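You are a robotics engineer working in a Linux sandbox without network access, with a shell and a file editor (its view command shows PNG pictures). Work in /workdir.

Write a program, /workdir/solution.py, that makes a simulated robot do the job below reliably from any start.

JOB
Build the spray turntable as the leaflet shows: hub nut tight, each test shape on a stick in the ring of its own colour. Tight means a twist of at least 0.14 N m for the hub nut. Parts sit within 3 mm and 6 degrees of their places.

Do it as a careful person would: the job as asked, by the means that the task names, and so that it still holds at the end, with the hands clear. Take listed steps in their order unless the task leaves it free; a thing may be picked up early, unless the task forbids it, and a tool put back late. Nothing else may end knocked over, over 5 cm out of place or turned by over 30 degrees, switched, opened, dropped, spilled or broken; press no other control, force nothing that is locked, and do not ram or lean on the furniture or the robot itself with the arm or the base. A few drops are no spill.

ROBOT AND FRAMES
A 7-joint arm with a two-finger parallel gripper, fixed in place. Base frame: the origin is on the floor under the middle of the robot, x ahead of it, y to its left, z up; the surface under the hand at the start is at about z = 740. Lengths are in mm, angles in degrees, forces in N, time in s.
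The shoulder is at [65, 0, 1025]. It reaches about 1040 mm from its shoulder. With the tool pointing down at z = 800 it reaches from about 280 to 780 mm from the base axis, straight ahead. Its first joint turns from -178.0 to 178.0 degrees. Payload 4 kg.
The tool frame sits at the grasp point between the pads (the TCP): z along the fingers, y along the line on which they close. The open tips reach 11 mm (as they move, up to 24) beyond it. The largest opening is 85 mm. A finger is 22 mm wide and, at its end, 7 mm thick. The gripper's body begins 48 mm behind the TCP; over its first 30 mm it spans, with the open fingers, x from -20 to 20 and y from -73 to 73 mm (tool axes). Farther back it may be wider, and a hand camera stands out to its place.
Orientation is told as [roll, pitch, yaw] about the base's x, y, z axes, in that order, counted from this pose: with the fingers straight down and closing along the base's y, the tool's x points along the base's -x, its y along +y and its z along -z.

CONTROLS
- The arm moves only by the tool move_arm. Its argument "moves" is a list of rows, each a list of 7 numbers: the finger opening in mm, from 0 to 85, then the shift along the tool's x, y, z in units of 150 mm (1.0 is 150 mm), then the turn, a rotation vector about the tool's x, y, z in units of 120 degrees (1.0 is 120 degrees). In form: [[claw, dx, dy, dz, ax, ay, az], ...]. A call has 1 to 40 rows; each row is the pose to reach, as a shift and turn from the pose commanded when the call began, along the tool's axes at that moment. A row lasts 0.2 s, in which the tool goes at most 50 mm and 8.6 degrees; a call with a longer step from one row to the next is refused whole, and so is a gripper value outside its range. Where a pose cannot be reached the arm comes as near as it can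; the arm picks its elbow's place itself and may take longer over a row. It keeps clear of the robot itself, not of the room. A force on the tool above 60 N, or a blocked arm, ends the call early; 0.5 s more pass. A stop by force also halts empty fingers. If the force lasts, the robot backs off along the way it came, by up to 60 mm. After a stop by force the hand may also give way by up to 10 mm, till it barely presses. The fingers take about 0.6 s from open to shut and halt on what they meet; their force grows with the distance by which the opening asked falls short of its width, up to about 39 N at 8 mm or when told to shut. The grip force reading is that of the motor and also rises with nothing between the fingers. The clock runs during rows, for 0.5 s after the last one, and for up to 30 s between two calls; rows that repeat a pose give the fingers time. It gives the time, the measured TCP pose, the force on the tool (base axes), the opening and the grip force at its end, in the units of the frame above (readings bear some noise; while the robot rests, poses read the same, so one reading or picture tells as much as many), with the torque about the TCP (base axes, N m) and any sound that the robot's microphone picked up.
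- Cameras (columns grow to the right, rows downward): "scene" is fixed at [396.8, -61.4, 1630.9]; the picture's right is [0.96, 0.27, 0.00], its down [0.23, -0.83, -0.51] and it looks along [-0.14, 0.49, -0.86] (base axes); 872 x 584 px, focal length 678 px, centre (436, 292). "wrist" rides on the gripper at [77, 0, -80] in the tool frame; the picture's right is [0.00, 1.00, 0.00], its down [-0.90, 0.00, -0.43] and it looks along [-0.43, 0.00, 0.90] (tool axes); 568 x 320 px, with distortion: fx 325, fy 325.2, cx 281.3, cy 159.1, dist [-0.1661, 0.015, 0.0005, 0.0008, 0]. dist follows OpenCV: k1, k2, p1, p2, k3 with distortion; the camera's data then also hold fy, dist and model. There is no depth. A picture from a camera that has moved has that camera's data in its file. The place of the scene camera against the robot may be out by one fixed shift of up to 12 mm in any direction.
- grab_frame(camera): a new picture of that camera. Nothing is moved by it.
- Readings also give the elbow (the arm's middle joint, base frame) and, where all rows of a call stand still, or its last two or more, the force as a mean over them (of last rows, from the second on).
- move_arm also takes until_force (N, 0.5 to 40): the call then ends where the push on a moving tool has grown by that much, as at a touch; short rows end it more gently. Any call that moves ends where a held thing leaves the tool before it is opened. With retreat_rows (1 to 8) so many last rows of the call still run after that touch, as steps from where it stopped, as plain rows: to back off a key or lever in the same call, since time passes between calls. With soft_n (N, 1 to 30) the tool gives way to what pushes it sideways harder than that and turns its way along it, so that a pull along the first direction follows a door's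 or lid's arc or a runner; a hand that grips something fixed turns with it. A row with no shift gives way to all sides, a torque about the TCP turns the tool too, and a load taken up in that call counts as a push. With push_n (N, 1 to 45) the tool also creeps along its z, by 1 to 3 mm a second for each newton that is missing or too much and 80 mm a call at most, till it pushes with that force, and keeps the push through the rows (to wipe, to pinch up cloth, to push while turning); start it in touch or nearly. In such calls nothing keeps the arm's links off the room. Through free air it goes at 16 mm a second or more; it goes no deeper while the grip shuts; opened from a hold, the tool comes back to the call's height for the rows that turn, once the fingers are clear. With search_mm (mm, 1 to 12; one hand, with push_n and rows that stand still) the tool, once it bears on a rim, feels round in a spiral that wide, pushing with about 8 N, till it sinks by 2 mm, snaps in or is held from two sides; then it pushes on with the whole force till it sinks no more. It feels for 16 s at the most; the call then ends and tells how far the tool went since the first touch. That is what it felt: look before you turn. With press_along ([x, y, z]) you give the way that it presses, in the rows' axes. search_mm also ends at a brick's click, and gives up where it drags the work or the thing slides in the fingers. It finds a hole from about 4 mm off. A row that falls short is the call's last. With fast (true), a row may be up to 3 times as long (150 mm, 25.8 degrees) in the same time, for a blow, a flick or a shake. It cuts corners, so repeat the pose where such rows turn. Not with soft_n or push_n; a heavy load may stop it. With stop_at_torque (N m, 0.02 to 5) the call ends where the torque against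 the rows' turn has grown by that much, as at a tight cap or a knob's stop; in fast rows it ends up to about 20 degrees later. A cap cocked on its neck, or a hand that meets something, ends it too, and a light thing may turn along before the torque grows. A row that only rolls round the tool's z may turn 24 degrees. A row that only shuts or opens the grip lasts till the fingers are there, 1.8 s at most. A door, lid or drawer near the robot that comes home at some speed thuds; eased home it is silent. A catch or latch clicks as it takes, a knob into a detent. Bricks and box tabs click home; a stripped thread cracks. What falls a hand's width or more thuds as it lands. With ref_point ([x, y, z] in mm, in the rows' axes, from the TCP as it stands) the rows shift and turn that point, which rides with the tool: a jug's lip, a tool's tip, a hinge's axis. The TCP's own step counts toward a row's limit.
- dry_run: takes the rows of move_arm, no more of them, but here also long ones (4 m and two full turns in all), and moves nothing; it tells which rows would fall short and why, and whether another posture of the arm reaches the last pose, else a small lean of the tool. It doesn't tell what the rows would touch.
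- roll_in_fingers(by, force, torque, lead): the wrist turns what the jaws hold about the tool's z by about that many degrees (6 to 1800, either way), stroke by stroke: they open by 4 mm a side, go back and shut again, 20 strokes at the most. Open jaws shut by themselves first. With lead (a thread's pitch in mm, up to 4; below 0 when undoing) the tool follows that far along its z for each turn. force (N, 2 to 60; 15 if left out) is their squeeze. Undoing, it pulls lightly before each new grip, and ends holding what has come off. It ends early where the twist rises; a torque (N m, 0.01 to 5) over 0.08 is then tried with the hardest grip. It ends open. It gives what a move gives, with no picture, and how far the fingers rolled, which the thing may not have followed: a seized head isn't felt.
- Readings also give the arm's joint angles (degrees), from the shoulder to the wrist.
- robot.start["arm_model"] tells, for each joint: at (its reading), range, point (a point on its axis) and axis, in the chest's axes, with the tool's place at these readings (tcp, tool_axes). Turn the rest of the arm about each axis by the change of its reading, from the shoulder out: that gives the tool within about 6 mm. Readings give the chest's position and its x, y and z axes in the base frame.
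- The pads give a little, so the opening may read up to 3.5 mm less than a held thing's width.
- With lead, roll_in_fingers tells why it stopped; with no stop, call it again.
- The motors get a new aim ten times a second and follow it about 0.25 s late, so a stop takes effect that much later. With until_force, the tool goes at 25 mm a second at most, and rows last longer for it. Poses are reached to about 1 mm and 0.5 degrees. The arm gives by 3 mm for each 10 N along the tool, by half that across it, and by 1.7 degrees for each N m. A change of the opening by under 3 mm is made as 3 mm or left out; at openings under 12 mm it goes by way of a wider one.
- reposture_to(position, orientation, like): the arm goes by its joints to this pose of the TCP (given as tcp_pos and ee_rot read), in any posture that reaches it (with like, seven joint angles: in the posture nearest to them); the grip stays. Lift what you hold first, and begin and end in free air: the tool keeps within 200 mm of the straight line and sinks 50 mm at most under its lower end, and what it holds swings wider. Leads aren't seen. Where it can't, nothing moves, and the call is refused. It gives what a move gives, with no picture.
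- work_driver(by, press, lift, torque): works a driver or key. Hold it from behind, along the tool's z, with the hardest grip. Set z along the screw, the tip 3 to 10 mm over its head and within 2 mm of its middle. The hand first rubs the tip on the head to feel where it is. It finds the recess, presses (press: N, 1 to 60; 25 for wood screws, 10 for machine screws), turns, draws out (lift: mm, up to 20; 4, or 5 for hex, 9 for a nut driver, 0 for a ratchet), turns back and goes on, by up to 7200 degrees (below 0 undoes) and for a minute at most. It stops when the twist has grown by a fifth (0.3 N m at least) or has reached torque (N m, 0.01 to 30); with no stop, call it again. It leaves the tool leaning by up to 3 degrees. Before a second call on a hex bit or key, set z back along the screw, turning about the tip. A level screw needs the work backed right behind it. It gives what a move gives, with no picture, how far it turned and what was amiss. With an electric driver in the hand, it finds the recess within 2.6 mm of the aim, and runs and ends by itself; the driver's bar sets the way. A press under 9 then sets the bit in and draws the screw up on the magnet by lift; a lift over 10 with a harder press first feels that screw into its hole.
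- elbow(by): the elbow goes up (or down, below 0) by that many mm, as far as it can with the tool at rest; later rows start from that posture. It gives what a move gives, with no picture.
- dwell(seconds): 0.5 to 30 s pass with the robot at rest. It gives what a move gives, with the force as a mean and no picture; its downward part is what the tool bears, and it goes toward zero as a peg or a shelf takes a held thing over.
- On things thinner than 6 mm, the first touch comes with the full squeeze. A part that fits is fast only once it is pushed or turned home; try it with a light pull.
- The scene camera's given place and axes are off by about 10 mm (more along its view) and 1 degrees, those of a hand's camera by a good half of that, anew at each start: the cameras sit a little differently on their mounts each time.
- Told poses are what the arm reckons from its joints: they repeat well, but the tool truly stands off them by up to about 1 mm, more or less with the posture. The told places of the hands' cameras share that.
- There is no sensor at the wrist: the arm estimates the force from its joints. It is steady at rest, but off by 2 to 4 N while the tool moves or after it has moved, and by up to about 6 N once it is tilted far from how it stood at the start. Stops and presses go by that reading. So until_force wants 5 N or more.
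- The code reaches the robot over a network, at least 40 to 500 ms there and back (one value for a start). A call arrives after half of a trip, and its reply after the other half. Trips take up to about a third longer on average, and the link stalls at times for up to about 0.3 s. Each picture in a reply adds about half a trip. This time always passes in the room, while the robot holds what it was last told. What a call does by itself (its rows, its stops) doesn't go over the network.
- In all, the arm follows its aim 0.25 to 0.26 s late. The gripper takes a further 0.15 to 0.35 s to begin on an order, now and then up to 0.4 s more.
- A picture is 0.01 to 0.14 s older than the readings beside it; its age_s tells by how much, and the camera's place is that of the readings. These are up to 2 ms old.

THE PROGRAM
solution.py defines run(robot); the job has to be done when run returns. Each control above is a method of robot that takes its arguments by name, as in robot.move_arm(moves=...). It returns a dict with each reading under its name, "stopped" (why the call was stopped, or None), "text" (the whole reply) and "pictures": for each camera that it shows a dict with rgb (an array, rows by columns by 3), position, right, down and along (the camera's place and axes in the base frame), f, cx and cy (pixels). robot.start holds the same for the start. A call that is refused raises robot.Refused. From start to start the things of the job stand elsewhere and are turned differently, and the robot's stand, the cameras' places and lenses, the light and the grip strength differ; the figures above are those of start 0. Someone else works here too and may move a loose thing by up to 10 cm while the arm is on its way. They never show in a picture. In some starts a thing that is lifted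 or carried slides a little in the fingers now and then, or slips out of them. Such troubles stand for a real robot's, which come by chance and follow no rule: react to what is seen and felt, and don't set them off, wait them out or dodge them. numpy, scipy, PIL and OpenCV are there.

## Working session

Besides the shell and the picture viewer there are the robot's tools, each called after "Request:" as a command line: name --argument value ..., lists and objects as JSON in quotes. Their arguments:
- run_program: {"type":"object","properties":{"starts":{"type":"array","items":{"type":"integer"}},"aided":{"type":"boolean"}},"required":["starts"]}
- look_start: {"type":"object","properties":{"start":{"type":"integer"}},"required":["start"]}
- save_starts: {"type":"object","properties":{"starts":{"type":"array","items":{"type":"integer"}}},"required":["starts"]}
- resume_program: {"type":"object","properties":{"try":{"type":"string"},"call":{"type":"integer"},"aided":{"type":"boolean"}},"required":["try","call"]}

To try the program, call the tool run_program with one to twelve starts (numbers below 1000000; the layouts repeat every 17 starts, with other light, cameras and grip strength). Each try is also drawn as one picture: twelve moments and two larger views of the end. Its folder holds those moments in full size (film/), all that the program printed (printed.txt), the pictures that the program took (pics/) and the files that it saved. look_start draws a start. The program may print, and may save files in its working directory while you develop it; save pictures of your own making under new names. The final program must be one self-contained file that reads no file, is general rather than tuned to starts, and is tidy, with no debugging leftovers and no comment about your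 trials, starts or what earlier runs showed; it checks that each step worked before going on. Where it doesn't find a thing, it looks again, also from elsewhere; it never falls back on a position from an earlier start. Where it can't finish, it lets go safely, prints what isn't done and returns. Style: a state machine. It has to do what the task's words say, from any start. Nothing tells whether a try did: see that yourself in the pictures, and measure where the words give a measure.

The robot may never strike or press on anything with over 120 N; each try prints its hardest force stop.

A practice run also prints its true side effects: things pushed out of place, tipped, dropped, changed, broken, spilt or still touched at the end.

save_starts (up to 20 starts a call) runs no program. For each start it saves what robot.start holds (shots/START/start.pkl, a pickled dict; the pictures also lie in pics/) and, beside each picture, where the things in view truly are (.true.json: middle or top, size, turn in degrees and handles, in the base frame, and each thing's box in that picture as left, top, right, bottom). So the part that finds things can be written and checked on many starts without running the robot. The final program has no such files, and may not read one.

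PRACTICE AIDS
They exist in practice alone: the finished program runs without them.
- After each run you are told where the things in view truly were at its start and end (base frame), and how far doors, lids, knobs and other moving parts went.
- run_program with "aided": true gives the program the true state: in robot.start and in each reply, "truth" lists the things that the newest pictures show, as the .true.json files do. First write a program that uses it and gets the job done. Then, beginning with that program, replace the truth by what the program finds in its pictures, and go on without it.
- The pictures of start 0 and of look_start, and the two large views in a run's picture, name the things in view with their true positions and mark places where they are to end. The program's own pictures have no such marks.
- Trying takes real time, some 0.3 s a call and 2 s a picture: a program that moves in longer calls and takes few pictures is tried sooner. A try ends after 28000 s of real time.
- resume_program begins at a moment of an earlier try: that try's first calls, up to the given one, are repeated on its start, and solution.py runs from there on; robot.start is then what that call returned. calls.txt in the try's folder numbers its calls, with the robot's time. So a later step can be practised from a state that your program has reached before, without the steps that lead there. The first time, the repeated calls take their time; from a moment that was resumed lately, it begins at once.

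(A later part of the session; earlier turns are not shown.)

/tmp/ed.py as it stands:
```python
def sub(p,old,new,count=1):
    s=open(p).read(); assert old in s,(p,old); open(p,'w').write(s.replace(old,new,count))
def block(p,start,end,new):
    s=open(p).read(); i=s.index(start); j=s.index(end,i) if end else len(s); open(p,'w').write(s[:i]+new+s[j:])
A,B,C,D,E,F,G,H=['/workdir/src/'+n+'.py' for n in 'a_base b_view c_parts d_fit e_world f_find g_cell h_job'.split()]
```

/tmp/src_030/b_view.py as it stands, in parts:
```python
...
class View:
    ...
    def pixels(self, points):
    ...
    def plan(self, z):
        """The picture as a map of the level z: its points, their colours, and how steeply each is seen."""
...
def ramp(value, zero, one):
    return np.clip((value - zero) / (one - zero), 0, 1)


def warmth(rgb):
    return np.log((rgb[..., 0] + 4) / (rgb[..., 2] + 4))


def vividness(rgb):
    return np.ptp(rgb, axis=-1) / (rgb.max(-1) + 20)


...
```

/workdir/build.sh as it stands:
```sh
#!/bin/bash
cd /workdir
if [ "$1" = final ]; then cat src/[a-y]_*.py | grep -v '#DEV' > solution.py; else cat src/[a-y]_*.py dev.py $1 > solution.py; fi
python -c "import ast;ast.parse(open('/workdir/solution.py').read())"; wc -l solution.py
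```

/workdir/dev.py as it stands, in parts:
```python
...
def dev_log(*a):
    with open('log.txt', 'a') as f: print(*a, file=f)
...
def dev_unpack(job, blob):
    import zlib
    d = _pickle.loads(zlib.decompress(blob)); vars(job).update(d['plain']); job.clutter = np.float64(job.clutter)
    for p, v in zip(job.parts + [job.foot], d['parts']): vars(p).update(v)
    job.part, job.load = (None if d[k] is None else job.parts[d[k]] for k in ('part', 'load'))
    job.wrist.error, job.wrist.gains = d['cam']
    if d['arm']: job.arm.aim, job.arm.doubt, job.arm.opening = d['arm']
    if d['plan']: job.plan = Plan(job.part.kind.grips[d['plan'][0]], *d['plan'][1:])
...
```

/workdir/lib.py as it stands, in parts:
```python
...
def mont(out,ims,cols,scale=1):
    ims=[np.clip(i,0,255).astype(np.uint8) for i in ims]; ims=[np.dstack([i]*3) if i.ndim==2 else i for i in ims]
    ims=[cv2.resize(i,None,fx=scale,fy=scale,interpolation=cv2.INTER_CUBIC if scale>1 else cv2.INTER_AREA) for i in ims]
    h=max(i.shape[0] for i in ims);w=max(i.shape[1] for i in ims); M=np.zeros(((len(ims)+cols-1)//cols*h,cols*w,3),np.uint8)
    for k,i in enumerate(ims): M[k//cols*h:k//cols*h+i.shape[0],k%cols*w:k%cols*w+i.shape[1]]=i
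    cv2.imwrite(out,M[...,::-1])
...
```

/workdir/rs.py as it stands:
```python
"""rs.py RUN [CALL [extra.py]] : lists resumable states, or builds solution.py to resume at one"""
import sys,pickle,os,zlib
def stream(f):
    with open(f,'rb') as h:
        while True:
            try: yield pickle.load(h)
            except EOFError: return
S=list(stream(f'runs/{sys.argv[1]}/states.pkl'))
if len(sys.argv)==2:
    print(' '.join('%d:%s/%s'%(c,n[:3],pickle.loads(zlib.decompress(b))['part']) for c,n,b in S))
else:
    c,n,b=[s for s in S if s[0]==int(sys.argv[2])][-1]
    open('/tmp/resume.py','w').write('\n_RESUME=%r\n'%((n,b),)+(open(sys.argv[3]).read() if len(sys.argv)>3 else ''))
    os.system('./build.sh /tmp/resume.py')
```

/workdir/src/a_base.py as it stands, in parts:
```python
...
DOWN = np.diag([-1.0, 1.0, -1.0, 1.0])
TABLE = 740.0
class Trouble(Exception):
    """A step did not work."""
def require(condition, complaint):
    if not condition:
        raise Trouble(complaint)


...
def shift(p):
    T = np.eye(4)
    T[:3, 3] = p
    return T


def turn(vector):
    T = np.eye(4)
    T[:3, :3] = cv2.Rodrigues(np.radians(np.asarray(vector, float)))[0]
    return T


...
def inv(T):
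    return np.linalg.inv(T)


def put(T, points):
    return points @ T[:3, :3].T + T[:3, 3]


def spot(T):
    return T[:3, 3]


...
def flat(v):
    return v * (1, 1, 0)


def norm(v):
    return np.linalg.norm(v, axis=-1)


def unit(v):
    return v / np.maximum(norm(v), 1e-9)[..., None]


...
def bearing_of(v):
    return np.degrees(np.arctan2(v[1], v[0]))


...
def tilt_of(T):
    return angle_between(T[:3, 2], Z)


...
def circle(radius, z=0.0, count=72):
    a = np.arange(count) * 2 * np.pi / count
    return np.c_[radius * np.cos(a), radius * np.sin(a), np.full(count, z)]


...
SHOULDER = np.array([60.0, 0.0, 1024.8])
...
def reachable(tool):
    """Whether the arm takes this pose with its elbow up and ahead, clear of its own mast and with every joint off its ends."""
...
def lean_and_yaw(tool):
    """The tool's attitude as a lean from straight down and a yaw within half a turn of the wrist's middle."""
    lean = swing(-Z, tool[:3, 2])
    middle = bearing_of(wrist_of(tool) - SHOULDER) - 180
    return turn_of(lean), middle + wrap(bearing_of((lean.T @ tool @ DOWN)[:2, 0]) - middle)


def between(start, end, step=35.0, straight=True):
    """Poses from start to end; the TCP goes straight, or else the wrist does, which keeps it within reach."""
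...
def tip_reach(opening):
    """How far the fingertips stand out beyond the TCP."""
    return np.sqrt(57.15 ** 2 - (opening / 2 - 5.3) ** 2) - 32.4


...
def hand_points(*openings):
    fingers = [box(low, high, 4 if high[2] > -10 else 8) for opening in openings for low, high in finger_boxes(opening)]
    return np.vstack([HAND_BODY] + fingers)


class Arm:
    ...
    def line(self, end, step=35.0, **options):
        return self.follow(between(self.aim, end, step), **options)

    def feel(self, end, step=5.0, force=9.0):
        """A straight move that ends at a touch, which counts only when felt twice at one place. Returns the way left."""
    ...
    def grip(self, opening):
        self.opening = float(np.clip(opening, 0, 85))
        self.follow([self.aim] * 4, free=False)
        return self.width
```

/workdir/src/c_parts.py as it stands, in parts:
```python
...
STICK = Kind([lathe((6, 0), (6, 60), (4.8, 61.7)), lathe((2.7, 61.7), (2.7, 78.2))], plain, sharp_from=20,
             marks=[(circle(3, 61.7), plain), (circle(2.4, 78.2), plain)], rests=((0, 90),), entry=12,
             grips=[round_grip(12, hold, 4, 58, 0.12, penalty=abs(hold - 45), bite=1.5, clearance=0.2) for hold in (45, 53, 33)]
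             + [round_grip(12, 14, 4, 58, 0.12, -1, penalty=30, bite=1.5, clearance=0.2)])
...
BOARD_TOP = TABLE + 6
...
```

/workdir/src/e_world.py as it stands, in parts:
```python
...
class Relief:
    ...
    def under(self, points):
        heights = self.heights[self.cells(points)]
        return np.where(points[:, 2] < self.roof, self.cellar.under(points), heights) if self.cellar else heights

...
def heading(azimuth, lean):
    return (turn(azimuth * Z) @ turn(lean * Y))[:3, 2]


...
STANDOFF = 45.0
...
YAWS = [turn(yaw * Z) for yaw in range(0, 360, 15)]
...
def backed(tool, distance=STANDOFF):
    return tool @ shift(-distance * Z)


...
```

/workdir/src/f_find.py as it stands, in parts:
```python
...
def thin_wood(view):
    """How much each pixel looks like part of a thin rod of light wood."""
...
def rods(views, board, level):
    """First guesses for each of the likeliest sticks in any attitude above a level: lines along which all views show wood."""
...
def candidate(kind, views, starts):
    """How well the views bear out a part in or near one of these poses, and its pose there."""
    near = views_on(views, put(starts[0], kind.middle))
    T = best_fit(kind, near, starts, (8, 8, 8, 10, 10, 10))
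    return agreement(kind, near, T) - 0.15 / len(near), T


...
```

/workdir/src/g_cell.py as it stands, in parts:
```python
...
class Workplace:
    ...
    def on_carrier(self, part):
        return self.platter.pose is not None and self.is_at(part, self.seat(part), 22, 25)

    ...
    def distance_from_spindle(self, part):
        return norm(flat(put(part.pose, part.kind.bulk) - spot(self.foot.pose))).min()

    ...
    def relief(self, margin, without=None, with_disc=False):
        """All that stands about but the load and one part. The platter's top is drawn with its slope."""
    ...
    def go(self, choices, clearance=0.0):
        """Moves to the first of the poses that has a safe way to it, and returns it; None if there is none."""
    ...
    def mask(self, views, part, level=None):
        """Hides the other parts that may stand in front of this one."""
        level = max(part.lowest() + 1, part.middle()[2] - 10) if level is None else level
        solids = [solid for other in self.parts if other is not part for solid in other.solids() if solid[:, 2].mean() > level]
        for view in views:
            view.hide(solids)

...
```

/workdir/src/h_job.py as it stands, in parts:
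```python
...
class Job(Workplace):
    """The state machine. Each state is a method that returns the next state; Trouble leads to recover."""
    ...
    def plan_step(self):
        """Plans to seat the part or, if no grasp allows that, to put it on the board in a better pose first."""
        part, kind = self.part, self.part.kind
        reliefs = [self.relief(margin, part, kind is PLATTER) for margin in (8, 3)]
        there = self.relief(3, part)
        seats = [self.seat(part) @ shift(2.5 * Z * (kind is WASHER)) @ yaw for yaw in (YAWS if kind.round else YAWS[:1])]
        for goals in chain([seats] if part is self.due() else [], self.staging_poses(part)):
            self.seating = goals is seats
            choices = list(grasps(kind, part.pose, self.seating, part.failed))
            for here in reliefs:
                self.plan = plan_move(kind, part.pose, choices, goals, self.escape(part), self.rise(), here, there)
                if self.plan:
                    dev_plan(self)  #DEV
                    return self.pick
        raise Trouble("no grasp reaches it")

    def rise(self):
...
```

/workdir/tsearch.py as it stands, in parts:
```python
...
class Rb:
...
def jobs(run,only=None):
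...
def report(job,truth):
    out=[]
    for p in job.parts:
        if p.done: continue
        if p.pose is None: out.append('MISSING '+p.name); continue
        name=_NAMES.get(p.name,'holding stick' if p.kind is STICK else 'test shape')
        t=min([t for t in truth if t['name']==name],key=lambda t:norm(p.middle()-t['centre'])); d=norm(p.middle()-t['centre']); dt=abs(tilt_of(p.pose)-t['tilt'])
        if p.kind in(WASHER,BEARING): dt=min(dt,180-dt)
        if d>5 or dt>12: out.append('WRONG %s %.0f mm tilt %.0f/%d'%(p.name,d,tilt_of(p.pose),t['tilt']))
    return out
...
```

View /workdir/v/a.png

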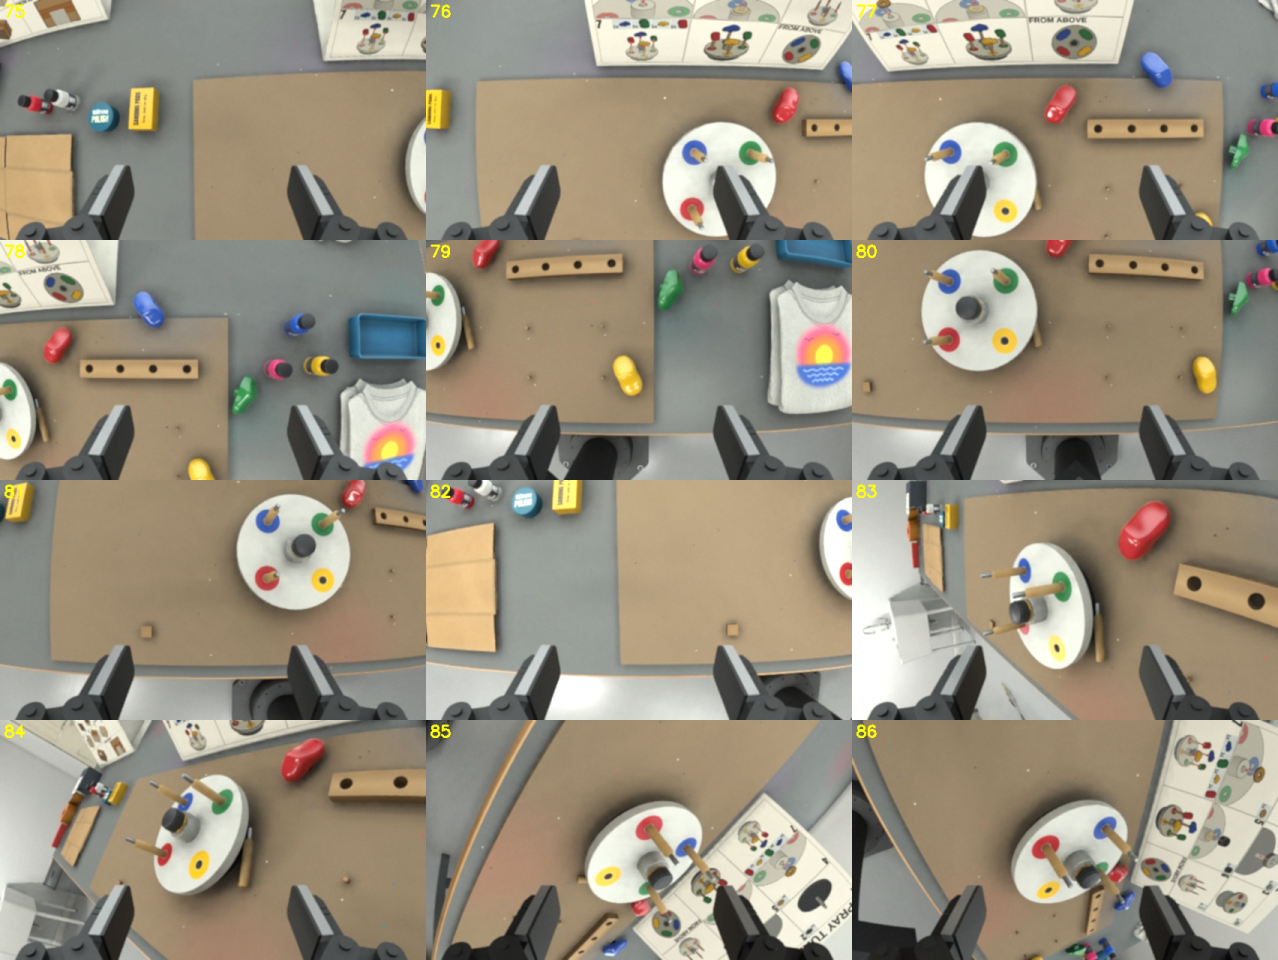

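```bash
cd /workdir; cat > t11.py <<'E'
from tsearch import *
for name,idx,job,V,truth in jobs('031_start14',[75]):
    part=job.sticks['yellow']
    print([ (t['centre'],t['tilt'],t['yaw']) for t in truth if t['name']=='holding stick'], spot(job.foot.pose))
    part.pose=None
    job.mask(V,part,TABLE)
    ims=[np.hstack([v.rgb, np.dstack([thin_wood(v)*255*(0.3+0.7*v.clear)]*2+[v.clear*60.])]) for v in [V[i] for i in (2,3,4,5,8,9)]]
    mont('v/a.png',ims,2,0.7)
    for starts in rods(V,job.board,BOARD_TOP):
        s,T=candidate(STICK,V,starts)
        print(put(starts[0],STICK.middle),'%.2f'%s,put(T,STICK.middle),'%.0f'%tilt_of(T))
    break
E
OMP_NUM_THREADS=1 python t11.py
```

```text
[([314.0, 535.0, 820.0], 2, -34.0), ([254.0, 598.0, 817.0], 2, -15.0), ([190.0, 538.0, 815.0], 2, -16.0), ([301.0, 468.0, 752.0], 90, 149.0)] [253.4 536.5 745.8]
[486.  403.1 759. ] 0.39 [498.1 391.6 757.6] 93
[434.8 451.7 779.8] 0.25 [432.  457.6 748.3] 167
[502.5 396.2 759. ] 0.24 [501.6 403.1 758.9] 91
[430.3 464.3 768.7] 0.24 [436.2 471.  761.6] 146
[505.  396.1 764.2] 0.19 [500.2 398.5 764.2] 75
[305.  447.2 769.4] 0.46 [289.6 447.  765.3] 10
[547.5 338.2 762.5] 0.36 [561.7 330.2 754.5] 139
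[562.5 349.6 774.7] 0.42 [564.1 344.8 772.1] 145
[392.7 667.8 795.7] 0.47 [392.6 665.2 788.3] 5
[  7.7 603.6 770.6] 0.24 [  4.1 605.8 763.2] 137
[301.4 444.  771.4] 0.29 [289.1 447.  765.4] 10
[-38.7 987.9 767. ] 0.53 [-31.8 990.7 763.2] 84
```

View /workdir/v/a.png

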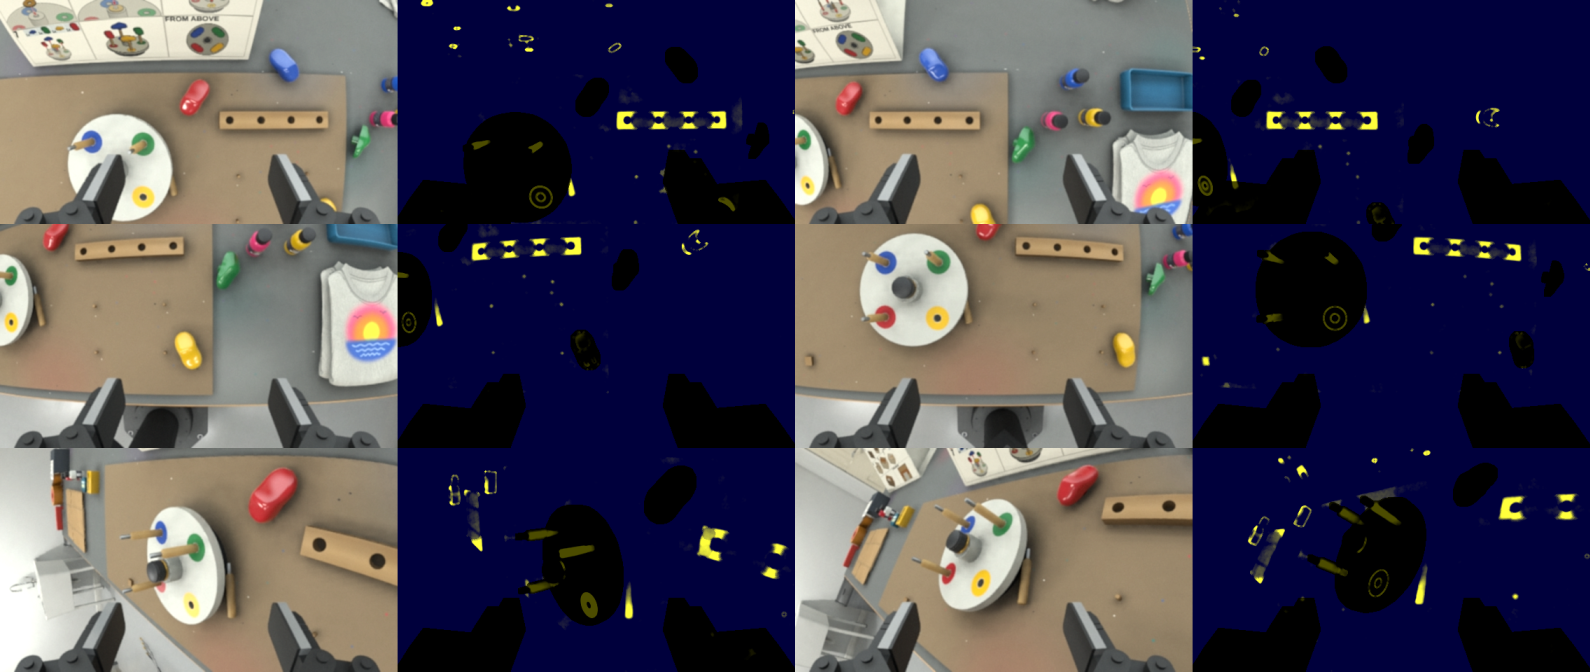

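```bash
cd /workdir; cat > t11.py <<'E'
from tsearch import *
for name,idx,job,V,truth in jobs('031_start14',[75]):
    ims=[]
    for i in (3,4,8,9):
        v=V[i]; c=np.int32(v.pixels(np.array([301,468,752.]))); sl=(slice(max(0,c[1]-60),c[1]+60),slice(max(0,c[0]-60),c[0]+60))
        w=warmth(v.smooth); disc=cv2.getStructuringElement(cv2.MORPH_ELLIPSE,(19,19))
        ims+=[v.rgb[sl],(w[sl]-0.2)*400,cv2.morphologyEx(np.maximum(w,0.3),cv2.MORPH_TOPHAT,disc)[sl]*1200,(v.smooth[...,0]-v.smooth[...,2])[sl]*3]
    mont('v/a.png',ims,8,1.5)
    break
E
OMP_NUM_THREADS=1 python t11.py; cat stickset.py
```

```text
"""Collects the searches of a run with the true places of stray sticks."""
from lib import *
import re,zlib,os
def searches(run):
    L=open(f'/workdir/runs/{run}/log.txt').read().split('\n'); out=[]
    st=[(m[2],m[3],int(m[4])) for m in (re.match(r'\[(\d+)\] (\w+) (.*?) +\(view (\d+)\)',l) for l in L) if m]
    for a,b in pairwise(st):
        if a[0]=='SEARCH' and b[2]>a[2]: out.append((a[1],list(range(a[2],b[2]))))
    return out
def true_board(s):
    f=FOOT_AT[s%17]; return shift((f[0],f[1],746))@turn(f[2]*Z)@shift(-10*Y)
def build():
    out=[]
    for s in (1,3,4,5,7,8,12):
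        run=f'030_start{s}'; R=stream(f'/workdir/runs/{run}/views.pkl'); board=true_board(s); done=[]
        for name,idx in searches(run):
            new=[]; allt=[t for t in R[idx[3]]['truth'] if t['name']=='holding stick']
            for t in allt:
                c=np.array(t['centre'],float); q=put(inv(board),c)
                if q[2]<-50 or (abs(q[1]-90)<3 and t['tilt']<5) or (q[2]>70) or any(norm(c-d)<15 for d in done): continue
                done.append(c); new.append(t)
            if new: out.append(dict(s=s,idx=idx,recs=[R[i] for i in idx],error=R[-1]['error'],gains=R[-1]['gains'],new=new,all=allt,truth=R[idx[3]]['truth']))
    pickle.dump(out,open('/workdir/v/sticks.pkl','wb'))
def views_of(e):
    cam=Camera('wrist',e['error'],e['gains'])
    return [View(cam,dict(r['pic'],rgb=cv2.imdecode(r['png'],1)),r['tool'],r['width']) for r in e['recs']]
```

View /workdir/v/a.png

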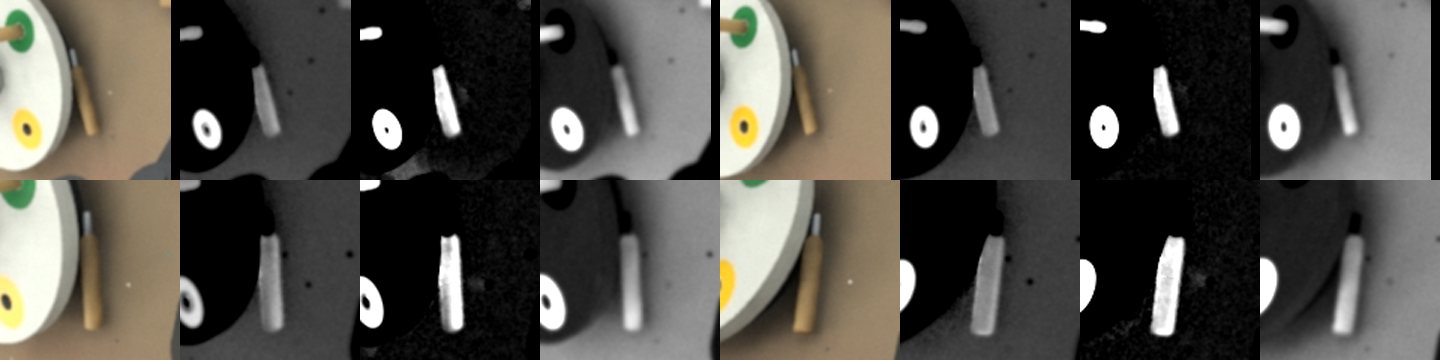

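```bash
cd /workdir; cat > /tmp/e.py <<'E'
exec(open('/tmp/ed.py').read())
block(F,'def thin_wood','def rods','''def thin_wood(view):
    """How much each pixel looks like part of a thin rod of light wood, in full light or in shadow."""
    def disc(size):
        return cv2.getStructuringElement(cv2.MORPH_ELLIPSE, (size, size))

    def ridge(image, floor, height):
        return ramp(cv2.morphologyEx(np.maximum(image, floor), cv2.MORPH_TOPHAT, disc(19)), 0.1 * height, height)

    rgb = view.smooth
    orange = rgb[..., 0] - rgb[..., 2]
    share = (rgb[..., 1] - rgb[..., 2]) / np.maximum(orange, 1) - 0.2 * ramp(rgb[..., 0], 215, 245)
    wood = np.maximum(ridge(orange, 40, 25), ridge(warmth(rgb), 0.35, 0.2) * ramp(rgb[..., 0], 30, 50))
    wood = wood * ramp(share, 0.2, 0.35) * ramp(share, 0.85, 0.75) * ramp(vividness(rgb), 0.65, 0.55)
    return cv2.morphologyEx(np.float32(wood), cv2.MORPH_OPEN, disc(3))


''')
E
python /tmp/e.py; grep -l "sticks.pkl" *.py; cat t9.py | head -40; OMP_NUM_THREADS=1 timeout 500 python tsearch.py 031_start14
```

```text
stickset.py
from t4 import *
ims=[]
for s in PREP:
    L,c,board,foot=quick(s); V=[l['view'] for l in L if l['tag'] in('survey','high')]; t0=time.time()
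    B=fit(BOARD,V,moved_to(board,spot(foot))@shift(-10*Y),(10,10,0,0,0,4),(25,15,8,4,3))
    found={}
    for n,kind in [('platter',PLATTER),('bearing',BEARING),('washer',WASHER),('nut',NUT)]+list(SHAPES.items()):
        for v in V: v.hide([put(T,x) for k,T in found.values() for x in k.solids])
        r=[]
        for p in sightings(kind.cue,V,758,3):
            vs=views_on(V,spot(p)); T=best_fit(kind,vs,resting_poses(kind,p,BOARD_TOP+(8 if n=='washer' else -2)),(8,8,5,10,10,10)); r.append((agreement(kind,vs,T),T,len(vs)))
        pass
        if r: found[n]=(kind,max(r,key=lambda x:x[0])[1])
    for v in V: v.hide([])

    lf=sightings(partial(leaflet_cue,yaw=bearing_of(B[:2,0])),V[:1]+V[2:4],TABLE,1,0.4)
    tl=[t for l in L for t in l['truth'] if 'leaflet' in t['name']]
    print('   leaflet',[(spot(inv(B)@T),bearing_of(T[:2,0])) for T in lf],tl[0]['yaw'] if tl else None,'%.1fs'%(time.time()-t0))
    known=[put(B,BOARD.points)]+[put(T,x) for k,T in found.values() for x in k.solids]+(leaflet_solids(lf[0],212) if lf else [])
    cl=find_clutter(V,B,known); R=Relief(spot(B),known,cl,3)
    G=level_grid(B,(-750,-250),(750,400),0,2); ims.append(((R.under(G.reshape(-1,3)).reshape(G.shape[:2])-740)*2.5)[::-1])
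mont('v/a.png',ims,2)
031_start14 75 stick for the yellow ring [] 43s
031_start14 87 stick for the yellow ring [] 45s
```

```bash
cd /workdir; (OMP_NUM_THREADS=1 python tsearch.py 030_start1 030_start3 030_start4 030_start5 030_start7 030_start8 030_start12 > /tmp/ts.txt 2>&1 &) ; sleep 5; cat > /tmp/e.py <<'E'
exec(open('/tmp/ed.py').read())
s=open(E).read()
open(E,'w').write(s+'''

def plan_push(points, ground, others, whole):
    """The tool poses between which the shut fingers push a part, given as points, to clearer ground within easier reach, or None.
    The reliefs show what the part could run into, what the hand has to avoid on its way, and what at the start."""
    def snags(way):
        return np.sum(ground.under(points + way) > points[:, 2] + 2)

    def hardship(way):
        crowding = np.clip(others.under(around + middle + way) - level, 0, 40).mean()
        return 10 * crowding + max(0, norm(flat(middle + way - SHOULDER)) - 650)

    def clear(T, relief):
        return relief.gap(put(T, hand)) > clearance - 0.7 and reachable(T)

    middle, level, clearance = (points.min(0) + points.max(0)) / 2, points[:, 2].min(), min(3.0, 0.2 * np.ptp(points[:, 2]))
    hand, around = hand_points(0), np.vstack([circle(radius, count=24) for radius in (25, 45, 65, 85)])
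    leans = np.vstack([0 * Z] + [circle(lean, count=12) for lean in (15, 30, 45)])
    attitudes = [turn(lean) @ yaw @ DOWN @ shift(-tip_reach(0) * Z) for lean in leans for yaw in YAWS[::3]]
    for way in sorted(np.vstack([circle(length, count=24) for length in (20, 40, 70)]), key=hardship):
        steps = np.linspace(0, way, 8)
        if snags(way) or max(map(snags, steps)) > snags(0 * way):
            continue
        for attitude, gap in product(attitudes, (13, 20)):
            start = shift(middle - (((middle - points) @ unit(way)).max() + gap) * unit(way)) @ attitude
            start = shift((level + clearance - put(start, hand)[:, 2].min()) * Z) @ start
            end = shift(way + (gap - 11) * unit(way)) @ start
            if (all(clear(backed(start, distance), whole) for distance in (0, 15, 30, STANDOFF))
                    and all(clear(T, others) for T in between(start, end, 8) + [backed(end, 20), backed(end)])):
                return start, end
    return None
''')
sub(H,'''        raise Trouble("no grasp reaches it")
''','''        return self.nudge

    def nudge(self):
        """Pushes a part that no grasp reaches to a better place."""
        part, arm = self.part, self.arm
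        push = plan_push(put(part.pose, part.kind.bulk), self.relief(0, part), self.relief(3, part), self.relief(2))
        require(push and not self.on_carrier(part), "no grasp reaches it")
        start, end = push
        arm.grip(0)
        require(self.go([backed(start)]) is not None, "there is no way to it")
        require(arm.feel(start, force=12) < 2, "the fingers met something")
        arm.feel(end, force=12)
        way = spot(arm.aim) - spot(start)
        dev_log('  push', spot(start), way, lean_and_yaw(start))  #DEV
        arm.line(shift(-5 * unit(way)) @ arm.aim)
        arm.line(backed(arm.aim))
        arm.grip(85)
        part.pose, part.moved = shift(way - 5 * unit(way)) @ part.pose, True
        return self.choose
''')
E
python /tmp/e.py; cat > t10.py <<'E'
from tsearch import *
S=stream('/workdir/runs/031_start6/states.pkl')
blob=[b for c,n,b in S if c==301][0]
job=Job(Rb()); dev_unpack(job,blob)
part=job.part; kind=part.kind; t0=time.time()
p=plan_push(put(part.pose, part.kind.bulk), job.relief(0, part), job.relief(3, part), job.relief(2))
print(time.time()-t0, p and (spot(p[0])-part.middle(), spot(p[1])-spot(p[0]), lean_and_yaw(p[0])))
t0=time.time(); print(job.plan_step(), time.time()-t0, job.plan.grip.width, tilt_of(job.plan.goal), lean_and_yaw(job.plan.goal@inv(job.plan.held)))
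S=stream('/workdir/runs/031_start14/states.pkl')
blob=[b for c,n,b in S if n=='search'][1]
job=Job(Rb()); dev_unpack(job,blob); part=job.part=job.sticks['yellow']
for cen,yaw in (((301,468,752),149),((297,473,752),149),((293,471,752),31),((253.4,536.5-76,752),0),((253.4,536.5+76,752),0),((253.4+76,536.5,752),90),((253.4+80,536.5+20,752),90),((253.4+80,536.5-20,752),90)):
  for flip in (0,180):
    part.pose=shift(cen)@turn((yaw+flip)*Z)@turn(90*Y)@shift(-STICK.middle)
    if job.distance_from_spindle(part)<69: print('in foot',job.distance_from_spindle(part))
    t0=time.time(); st=job.plan_step()
    if st==job.pick: print(cen,yaw+flip,'plan',job.seating,job.plan.grip.hold,lean_and_yaw(part.pose@inv(job.plan.held)),'%.0fs'%(time.time()-t0))
    else:
        p=plan_push(put(part.pose, part.kind.bulk), job.relief(0, part), job.relief(3, part), job.relief(2))
        print(cen,yaw+flip,'push',p and (spot(p[0])-part.middle(), spot(p[1])-spot(p[0]), lean_and_yaw(p[0])),'%.0fs'%(time.time()-t0))
E
OMP_NUM_THREADS=1 python t10.py
```

```text
0.6041553020477295 (array([12.4, 45.8, 14. ]), array([-24.5, -42.4,   0. ]), (array([ -0., -30.,   0.]), np.float64(-225.0)))
<bound method Job.pick of <lib.Job object at 0x7f4b034ffe00>> 30.98943066596985 38.405359931623664 54.78674569448235 (array([  9.5, -11.9,   0. ]), np.float64(-98.9811452572244))
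in foot 48.60003788483151
(301, 468, 752) 149 plan False [ 0.  0. 14.] (array([10.3, 17.1,  0. ]), np.float64(-210.99999999999997)) 3s
in foot 46.5294159294494
(301, 468, 752) 329 push None 6s
in foot 42.64171031911313
(297, 473, 752) 149 push None 6s
in foot 40.44784096850345
(297, 473, 752) 329 push None 6s
(293, 471, 752) 31 push None 7s
(293, 471, 752) 211 push None 7s
(253.4, 460.5, 752) 0 push None 7s
(253.4, 460.5, 752) 180 push None 7s
(253.4, 612.5, 752) 0 push None 7s
(253.4, 612.5, 752) 180 push None 7s
(329.4, 536.5, 752) 90 push None 6s
(329.4, 536.5, 752) 270 push None 7s
(333.4, 556.5, 752) 90 push None 7s
(333.4, 556.5, 752) 270 push None 7s
(333.4, 516.5, 752) 90 push (array([ 19.7, -61.1,  23.9]), array([-5.7, 21.3,  0. ]), (array([26., 15.,  0.]), np.float64(-225.0))) 7s
(333.4, 516.5, 752) 270 push (array([ 23.9, -55.8,  23.9]), array([-5.7, 21.3,  0. ]), (array([15., 26.,  0.]), np.float64(-225.0))) 7s
```

```bash
cd /workdir; cat > /tmp/e.py <<'E'
exec(open('/tmp/ed.py').read())
block(E,'def plan_push',None,'''def plan_push(points, ground, others, whole):
    """An opening and two tool poses between which both fingers or one push a part, given as points, to clearer ground
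    within easier reach; or None. The reliefs show what the part, the moving hand and the arriving hand have to avoid."""
    def snags(way):
        return np.maximum(ground.under(points + way) - points[:, 2] - 2, 0).sum()

    def hardship(way):
        crowding = np.mean([np.clip(others.under(ring + middle + way) - level, 0, 40).max() for ring in around])
        return 3 * crowding + max(0, norm(flat(middle + way - SHOULDER)) - 650)

    def clear(T, relief):
        return relief.gap(put(T, hand_points(opening))) > clearance - 0.7 and reachable(T)

    middle, level, clearance = (points.min(0) + points.max(0)) / 2, points[:, 2].min(), min(3.0, 0.2 * np.ptp(points[:, 2]))
    around = [circle(radius, 100, 36) for radius in range(25, 90, 10)]
    leans = np.vstack([0 * Z] + [circle(lean, count=24) for lean in (15, 30, 45, 55)])
    hands = [(0, turn(lean) @ yaw @ DOWN @ shift(-tip_reach(0) * Z)) for lean in leans for yaw in YAWS[::3]]
    hands += [(70, turn(lean) @ turn((bearing_of(lean) + 90 - 90 * side) * Z) @ DOWN @ shift((0, -39 * side, -tip_reach(70))))
              for lean in leans[25:] for side in (1, -1)]
    for way in sorted(np.vstack([circle(length, count=24) for length in (20, 45, 70)]), key=hardship):
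        if max(map(snags, np.linspace(way, 0, 8, endpoint=False))) > snags(0 * way):
            continue
        for (opening, attitude), gap in product(hands, (14, 20)):
            start = shift(middle - (((middle - points) @ unit(way)).max() + gap) * unit(way)) @ attitude
            start = shift((level + clearance - put(start, hand_points(opening))[:, 2].min()) * Z) @ start
            end = shift(way + (gap - 11) * unit(way)) @ start
            if (all(clear(backed(start, distance), whole) for distance in (0, 15, 30, STANDOFF))
                    and all(clear(T, others) for T in between(start, end, 8) + [backed(end, 20), backed(end)])):
                return opening, start, end
    return None
''')
sub(H,'self.relief(0, part), self.relief(3, part), self.relief(2))','self.relief(6, part), self.relief(3, part), self.relief(2))')
sub(H,'''        start, end = push
        arm.grip(0)''','''        opening, start, end = push
        arm.grip(opening)''')
E
python /tmp/e.py; cat > t10.py <<'E'
from tsearch import *
def push(job,part):
    t0=time.time(); p=plan_push(put(part.pose, part.kind.bulk), job.relief(6, part), job.relief(3, part), job.relief(2))
    return p and (p[0],spot(p[1])-part.middle(), spot(p[2])-spot(p[1]), lean_and_yaw(p[1])),'%.0fs'%(time.time()-t0)
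S=stream('/workdir/runs/031_start6/states.pkl')
blob=[b for c,n,b in S if c==301][0]
job=Job(Rb()); dev_unpack(job,blob)
print(push(job,job.part))
S=stream('/workdir/runs/031_start14/states.pkl')
blob=[b for c,n,b in S if n=='search'][1]
job=Job(Rb()); dev_unpack(job,blob); part=job.part=job.sticks['yellow']; f=spot(job.foot.pose)+6*Z
for cen,yaw in [((301,468,752),59)]+[(f+r*heading(a,90),a+90+off) for a in (0,-60,-120,180,90) for r,off in ((76.5,0),(80,15))]:
  for flip in (0,180):
    part.pose=shift(cen)@turn((yaw+flip)*Z)@turn(90*Y)@shift(-STICK.middle)
    t0=time.time(); st=job.plan_step()
    if st==job.pick: print(cen-f,yaw+flip,'plan',job.seating,job.plan.grip.hold,lean_and_yaw(part.pose@inv(job.plan.held)),'%.0fs'%(time.time()-t0))
    else: print(cen-f,yaw+flip,'push',push(job,part))
E
OMP_NUM_THREADS=1 timeout 550 python t10.py; cat /tmp/ts.txt
```

```text
((0, array([25.1, 42.5, 12.5]), array([-55.9, -55.9,   0. ]), (array([ -7.8, -29. ,   0. ]), np.float64(-270.0))), '0s')
[ 47.6 -68.5   0.2] 59 push ((70, array([ 6.9,  7.3, 38.1]), array([ 18.9, -70.5,   0. ]), (array([39. , 22.5,  0. ]), np.float64(-149.99999999999997))), '0s')
[ 47.6 -68.5   0.2] 239 push ((70, array([ 9.4, 10.4, 38.1]), array([ 18.9, -70.5,   0. ]), (array([39. , 22.5,  0. ]), np.float64(-149.99999999999997))), '0s')
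[76.5  0.   0. ] 90 push ((70, array([-22.3, -70.3,  38.1]), array([16.3, 16.3,  0. ]), (array([43.5, 11.6,  0. ]), np.float64(15.0))), '4s')
[76.5  0.   0. ] 270 push ((70, array([-20.7, -68.7,  38.1]), array([16.3, 16.3,  0. ]), (array([43.5, 11.6,  0. ]), np.float64(15.000000000000028))), '4s')
[80.  0.  0.] 105 push ((70, array([ -5. , -79.7,  38.1]), array([39.5, 68.4,  0. ]), (array([39. , 22.5,  0. ]), np.float64(30.0))), '2s')
[80.  0.  0.] 285 push ((70, array([-13. , -74.8,  38.1]), array([11.5, 19.9,  0. ]), (array([43.5, 11.6,  0. ]), np.float64(15.000000000000028))), '4s')
[ 38.2 -66.3   0. ] 30 push ((70, array([ 9.3, -2. , 38.1]), array([  0., -73.,   0.]), (array([43.5, 11.6,  0. ]), np.float64(14.999999999999972))), '0s')
[ 38.2 -66.3   0. ] 210 push ((70, array([11. ,  0.9, 38.1]), array([  0., -73.,   0.]), (array([43.5, 11.6,  0. ]), np.float64(15.000000000000028))), '0s')
[ 40.  -69.3   0. ] 45 push ((70, array([ 8.9,  0.4, 38.1]), array([ 18.9, -70.5,   0. ]), (array([39. , 22.5,  0. ]), np.float64(-149.99999999999997))), '0s')
[ 40.  -69.3   0. ] 225 push ((70, array([20.8, 11.9, 38.1]), array([  0., -73.,   0.]), (array([39. , 22.5,  0. ]), np.float64(30.0))), '0s')
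[-38.2 -66.3   0. ] -30 push ((70, array([ 49.9, -14.6,  38.1]), array([-63.2, -36.5,   0. ]), (array([39. , 22.5,  0. ]), np.float64(30.0))), '0s')
[-38.2 -66.3   0. ] 150 push ((70, array([ 54. , -16. ,  38.1]), array([-63.2, -36.5,   0. ]), (array([39. , 22.5,  0. ]), np.float64(30.0))), '0s')
[-40.  -69.3   0. ] -15 push ((70, array([ 31.9, -10.2,  38.1]), array([-36.5, -63.2,   0. ]), (array([39. , 22.5,  0. ]), np.float64(29.99999999999997))), '0s')
[-40.  -69.3   0. ] 165 push ((70, array([48. , -7.6, 38.1]), array([-51.6, -51.6,   0. ]), (array([39. , 22.5,  0. ]), np.float64(30.00000000000003))), '0s')
[-76.5   0.    0. ] 270 push ((70, array([-14.6, -42.6,  38.1]), array([-11.5,  19.9,   0. ]), (array([ -0., -45.,   0.]), np.float64(-90.0))), '4s')
[-76.5   0.    0. ] 450 push ((70, array([-33.9, -33.5,  38.1]), array([ 0., 23.,  0.]), (array([-22.5, -39. ,   0. ]), np.float64(-120.00000000000003))), '4s')
[-80.   0.   0.] 285 push ((70, array([-10. ,  55. ,  41.4]), array([-39.5, -68.4,   0. ]), (array([-14.2, -53.1,   0. ]), np.float64(-105.00000000000003))), '3s')
[-80.   0.   0.] 465 push ((70, array([ -6.3, -65.2,  38.1]), array([-36.5,  63.2,   0. ]), (array([ 22.5, -39. ,   0. ]), np.float64(-60.0))), '5s')
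[ 0.  76.5  0. ] 180 push ((70, array([-80.5, -14.5,  38.1]), array([19.9, 11.5,  0. ]), (array([-11.6, -43.5,   0. ]), np.float64(-105.0))), '5s')
[ 0.  76.5  0. ] 360 push ((70, array([-91. ,  10.1,  38.1]), array([23.,  0.,  0.]), (array([-11.6, -43.5,   0. ]), np.float64(-105.00000000000001))), '1s')
[ 0. 80.  0.] 195 push ((70, array([-83.9, -15.1,  38.1]), array([19.9, 11.5,  0. ]), (array([-11.6, -43.5,   0. ]), np.float64(-105.00000000000001))), '7s')
[ 0. 80.  0.] 375 push ((70, array([-73.2, -26.4,  38.1]), array([16.3, 16.3,  0. ]), (array([-11.6, -43.5,   0. ]), np.float64(-105.0))), '6s')
030_start1 19 thrust bearing ['WRONG thrust bearing 9 mm tilt 4/0', 'WRONG hub nut 3 mm tilt 177/0'] 31s
030_start1 39 platter [] 28s
030_start1 51 platter ['MISSING platter', 'WRONG hub nut 3 mm tilt 177/0'] 31s
030_start1 79 washer ['WRONG hub nut 3 mm tilt 177/0'] 28s
030_start1 91 washer [] 23s
030_start3 19 thrust bearing ['WRONG green shape 6 mm tilt 170/0'] 26s
030_start3 39 platter [] 27s
030_start3 59 washer ['WRONG washer 420 mm tilt 24/47'] 23s
030_start3 67 washer ['WRONG washer 272 mm tilt 15/47'] 25s
030_start4 19 thrust bearing ['WRONG hub nut 3 mm tilt 177/0'] 30s
030_start4 39 platter ['MISSING hub nut'] 28s
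```

```bash
cd /workdir; python rs.py 031_start14 | cut -c1-420; head -c 300 runs/031_start14/calls.txt
```

```text
31:cho/None 45:car/0 47:ins/0 61:cho/0 73:car/1 75:ins/1 89:cho/1 101:car/2 103:ins/2 117:cho/2 130:car/3 132:ins/3 162:cho/3 174:car/4 176:ins/4 192:cho/4 204:car/5 206:ins/5 221:cho/5 233:car/6 235:ins/6 250:cho/6 263:car/7 266:sea/7 293:cho/7 293:sea/7 320:cho/7 326:sea/7 354:cho/7 354:sea/7 382:cho/7 382:sea/7 409:cho/7 409:sea/7 437:cho/7 437:sea/7 464:cho/7 464:sea/7 491:cho/7 491:sea/7 518:cho/7 518:sea/7 546:
1 0.1 s grab_frame
2 7.1 s move_arm
3 7.3 s grab_frame
4 11.6 s move_arm
5 11.7 s grab_frame
6 16.1 s move_arm
7 16.3 s grab_frame
8 20.9 s move_arm
9 21.1 s grab_frame
10 23.7 s elbow
11 32.2 s move_arm
12 34.7 s move_arm
13 34.9 s grab_frame
14 39.5 s move_arm
15 39.7 s grab_frame
16 45.1 s move_a
```

```bash
cd /workdir; python rs.py 031_start14 266
```

```text
1797 solution.py
```

Request:
resume_program --try "031_start14" --call 266 --aided true

```text
start 14: the program ran to its end; ended at 2119 s after 361 calls; force stops 0; side effects: none; picture: runs/032_start14/film.png
truly, at the start (base frame, mm): thrust bearing middle [114.0, 513.0, 752.0], turned -165.0 degrees; platter middle [110.0, 712.0, 764.0], turned -43.0 degrees; washer middle [-4.0, 612.0, 755.0], turned -45.0 degrees; holding stick middle [442.0, 460.0, 785.0], turned -45.0 degrees; test shape middle [427.0, 530.0, 763.0], turned 12.0 degrees; holding stick middle [481.0, 421.0, 785.0], turned -45.0 degrees; test shape middle [449.0, 199.0, 763.0], turned -112.0 degrees; holding stick middle [520.0, 382.0, 785.0], turned -45.0 degrees; test shape middle [594.0, 246.0, 757.0], turned -154.0 degrees; holding stick middle [559.0, 343.0, 785.0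], turned -45.0 degrees; test shape middle [583.0, 458.0, 757.0], turned 82.0 degrees; hub nut middle [-97.0, 655.0, 754.0], turned -45.0 degrees; ink middle [660.0, 243.0, 777.0], turned -45.0 degrees; thinner middle [713.0, 197.0, 777.0], turned -45.0 degrees; fixative middle [734.0, 267.0, 777.0], turned -45.0 degrees; folded white t-shirt middle [716.0, -5.0, 771.0], turned -44.0 degrees
truly, at the end (base frame, mm): platter middle [253.0, 536.0, 793.0], turned -46.0 degrees; washer middle [254.0, 536.0, 814.0], turned 67.0 degrees; holding stick middle [314.0, 535.0, 820.0], turned -34.0 degrees; test shape middle [427.0, 530.0, 763.0], turned 12.0 degrees; holding stick middle [254.0, 598.0, 817.0], turned -15.0 degrees; test shape middle [449.0, 199.0, 763.0], turned -112.0 degrees; holding stick middle [190.0, 538.0, 815.0], turned -16.0 degrees; test shape middle [594.0, 246.0, 757.0], turned -154.0 degrees; holding stick middle [301.0, 468.0, 752.0], turned 149.0 degrees; test shape middle [583.0, 458.0, 757.0], turned 82.0 degrees; hub nut middle [253.0, 536.0, 824.0], turned -68.0 degrees; turntable board middle [246.0, 529.0, 750.0], turned -45.0 degrees
truly, parts that move: brown carton right top flap turns from 90 (shut) to 0 (open) degrees: -0 at the start, -0 to -0 on the way, -0 at the end; brown carton right wall turns from 90 (shut) to 0 (open) degrees: 2 at the start, 2 to 2 on the way, 2 at the end
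Not done: stick for the yellow ring, green shape, blue shape, red shape, yellow shape
```

```bash
cd /workdir; head -60 runs/032_start14/log.txt | cut -c1-220; cat runs/032_start14/printed.txt | head; cat /tmp/ts.txt
```

```text
[842] SEARCH stick for the yellow ring  (view 0)
  elbow [-3.2, 67.3, -67.9, 78.4, 10.8, 57.3, 2.1] > [22.3, 48.2, -7.5, 79.7, -46.8, 70.1, 42.7] 3.5 [ 0.4 -0.3 -0.4] None
  still stick for the green ring 0.8037520427299012
  still stick for the blue ring 0.7848652126175925
  still stick for the red ring 0.7251999245371779
  stock cam [ -0.3  -1.2 -13.7   0.4   0.3  -0. ] foot [253.2 536.7 745.8] leaflet [ 11.  197.9  -5.8] missing []
[913] CHOOSE stick for the yellow ring  (view 12)
[913] EXAMINE stick for the yellow ring  (view 12)
  measure stick for the yellow ring [300.4 469.3 751. ] tilt 90.6 yaw 171.8 0.86 err [-0.6  1.3 -1. ] tilt 90 yaw 149.0
[963] SEARCH stick for the yellow ring  (view 15)
  elbow [-2.7, 66.1, -65.7, 78.5, 8.4, 56.9, 4.2] > [20.7, 48.5, -10.7, 79.6, -44.7, 68.7, 41.6] 3.2000000000000455 [0.  0.1 0.1] None
  still stick for the green ring 0.7925179387089648
  still stick for the blue ring 0.8228112876339853
  still stick for the red ring 0.6930352132856152
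  stock cam [ -0.3  -1.2 -13.7   0.4   0.3  -0. ] foot [253.4 536.5 745.8] leaflet [ 10.8 198.1  -5.8] missing []
[1030] CHOOSE stick for the yellow ring  (view 27)
[1030] EXAMINE stick for the yellow ring  (view 27)
  measure stick for the yellow ring [300.7 469.6 750.9] tilt 91.1 yaw -30.3 0.84 err [-0.3  1.6 -1.1] tilt 90 yaw 149.0
[1080] SEARCH stick for the yellow ring  (view 30)
  elbow [-4.2, 70.0, -72.7, 78.4, 17.1, 58.1, -2.4] > [15.9, 49.7, -19.6, 79.4, -38.2, 65.4, 37.2] 3.2000000000000455 [-0.2  0.6  0.5] None
  elbow [-23.9, 57.6, -51.6, 132.1, -91.1, 24.1, 131.0] > [0.5, 43.5, -15.0, 132.9, -92.8, 55.1, 128.7] 2.3999999999998636 [-0.1  0.1  0.2] None
  still stick for the green ring 0.8104880535214983
  still stick for the blue ring 0.812598153398132
  still stick for the red ring 0.7602220774688866
  stock cam [ -0.3  -1.2 -13.7   0.4   0.3  -0. ] foot [253.6 536.4 745.8] leaflet [ 10.7 198.   -5.8] missing ['stick for the yellow ring']
[1153] CHOOSE stick for the yellow ring  (view 42)
[1153] SEARCH stick for the yellow ring  (view 42)
  elbow [-3.7, 68.7, -70.5, 78.4, 14.3, 57.7, -0.3] > [25.1, 47.8, -2.6, 79.8, -49.8, 72.1, 44.5] 3.7000000000000455 [-0.1  0.2  0.3] None
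  still stick for the green ring 0.8092476605804311
  still stick for the blue ring 0.7800478749716315
  still stick for the red ring 0.7344642368838104
  stock cam [ -0.3  -1.2 -13.7   0.4   0.3  -0. ] foot [253.3 536.4 745.8] leaflet [ 11.  198.   -5.8] missing ['stick for the yellow ring']
[1252] CHOOSE stick for the yellow ring  (view 54)
[1252] SEARCH stick for the yellow ring  (view 54)
  elbow [-2.8, 65.7, -65.3, 78.8, 7.7, 56.7, 4.6] > [27.1, 47.6, 1.1, 80.0, -52.1, 73.5, 45.9] 3.599999999999909 [ 0.   0.5 -0.1] None
  still stick for the green ring 0.7886672577914735
  still stick for the blue ring 0.8040285895402866
  still stick for the red ring 0.6850836036736607
  stock cam [ -0.3  -1.2 -13.7   0.4   0.3  -0. ] foot [253.3 536.5 745.8] leaflet [ 11.  198.1  -5.8] missing ['stick for the yellow ring']
[1348] CHOOSE stick for the yellow ring  (view 66)
[1348] SEARCH stick for the yellow ring  (view 66)
  elbow [-4.2, 70.8, -74.2, 78.2, 19.1, 58.6, -3.8] > [18.0, 49.0, -15.7, 79.4, -40.8, 66.8, 39.0] 3.5 [-0.1  0.1 -0.1] None
  elbow [-17.2, 51.2, -40.7, 132.3, -91.4, 34.6, 129.9] > [7.5, 42.2, -5.6, 133.1, -93.0, 61.3, 128.3] 2.2999999999999545 [0.1 0.  0. ] None
  still stick for the green ring 0.8118853998025161
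  still stick for the blue ring 0.7920628607052462
  still stick for the red ring 0.759055691897146
  stock cam [ -0.3  -1.2 -13.7   0.4   0.3  -0. ] foot [253.4 536.4 745.8] leaflet [ 10.8 198.   -5.8] missing ['stick for the yellow ring']
[1450] CHOOSE stick for the yellow ring  (view 78)
[1450] SEARCH stick for the yellow ring  (view 78)
  elbow [-3.7, 68.4, -70.2, 78.5, 14.0, 57.4, -0.1] > [17.9, 49.0, -15.9, 79.5, -40.8, 66.6, 39.0] 3.300000000000182 [0.1 0.1 0.1] None
  elbow [-17.7, 51.5, -41.3, 132.1, -90.9, 34.1, 129.2] > [4.3, 42.6, -10.0, 132.9, -92.7, 58.3, 128.0] 2.2000000000000455 [-0.4  0.3  0. ] None
  still stick for the green ring 0.7976543946619923
  still stick for the blue ring 0.7787519279519819
  still stick for the red ring 0.7579396909518051
  stock cam [ -0.3  -1.2 -13.7   0.4   0.3  -0. ] foot [253.2 536.6 745.8] leaflet [ 11.  198.   -5.8] missing ['stick for the yellow ring']
[1551] CHOOSE stick for the yellow ring  (view 90)
[1551] SEARCH stick for the yellow ring  (view 90)
  elbow [-2.7, 66.0, -65.7, 78.5, 8.3, 56.9, 4.1] > [22.7, 48.1, -6.9, 79.8, -47.1, 70.2, 43.0] 3.2999999999999545 [0.1 0.2 0.2] None
  still stick for the green ring 0.7917281650560213
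  still stick for the blue ring 0.8060205554423755
Not done: stick for the yellow ring, green shape, blue shape, red shape, yellow shape
030_start1 19 thrust bearing ['WRONG thrust bearing 9 mm tilt 4/0', 'WRONG hub nut 3 mm tilt 177/0'] 31s
030_start1 39 platter [] 28s
030_start1 51 platter ['MISSING platter', 'WRONG hub nut 3 mm tilt 177/0'] 31s
030_start1 79 washer ['WRONG hub nut 3 mm tilt 177/0'] 28s
030_start1 91 washer [] 23s
030_start3 19 thrust bearing ['WRONG green shape 6 mm tilt 170/0'] 26s
030_start3 39 platter [] 27s
030_start3 59 washer ['WRONG washer 420 mm tilt 24/47'] 23s
030_start3 67 washer ['WRONG washer 272 mm tilt 15/47'] 25s
030_start4 19 thrust bearing ['WRONG hub nut 3 mm tilt 177/0'] 30s
030_start4 39 platter ['MISSING hub nut'] 28s
030_start4 59 washer ['WRONG hub nut 3 mm tilt 177/0'] 23s
030_start4 79 hub nut ['WRONG hub nut 5 mm tilt 174/2'] 27s
030_start4 99 stick for the green ring ['MISSING stick for the green ring'] 30s
030_start4 107 stick for the green ring ['MISSING stick for the green ring'] 29s
030_start5 19 thrust bearing [] 29s
030_start5 34 platter ['MISSING hub nut'] 28s
030_start5 54 washer [] 25s
030_start5 66 washer [] 27s
030_start7 19 thrust bearing ['WRONG hub nut 3 mm tilt 176/0'] 31s
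030_start7 34 platter [] 29s
030_start7 54 washer ['WRONG hub nut 3 mm tilt 173/0'] 24s
030_start7 74 hub nut ['WRONG hub nut 3 mm tilt 174/0'] 28s
030_start7 94 stick for the green ring ['WRONG blue shape 5 mm tilt 4/0'] 31s
030_start7 124 stick for the blue ring [] 29s
030_start7 132 stick for the blue ring [] 33s
030_start8 19 thrust bearing ['WRONG hub nut 3 mm tilt 169/15'] 28s
030_start8 34 platter ['WRONG hub nut 1 mm tilt 2/15'] 30s
030_start8 54 washer [] 23s
030_start8 79 hub nut [] 25s
030_start8 99 stick for the green ring [] 22s
030_start8 107 stick for the green ring [] 20s
030_start12 19 thrust bearing ['WRONG hub nut 3 mm tilt 174/0'] 31s
030_start12 34 platter [] 28s
030_start12 46 platter ['WRONG hub nut 4 mm tilt 179/0'] 29s
030_start12 66 washer [] 31s
030_start12 86 hub nut ['WRONG hub nut 2 mm tilt 175/0'] 30s
030_start12 97 hub nut ['WRONG hub nut 4 mm tilt 179/0'] 28s
030_start12 141 stick for the green ring [] 31s
030_start12 149 stick for the green ring [] 36s
```

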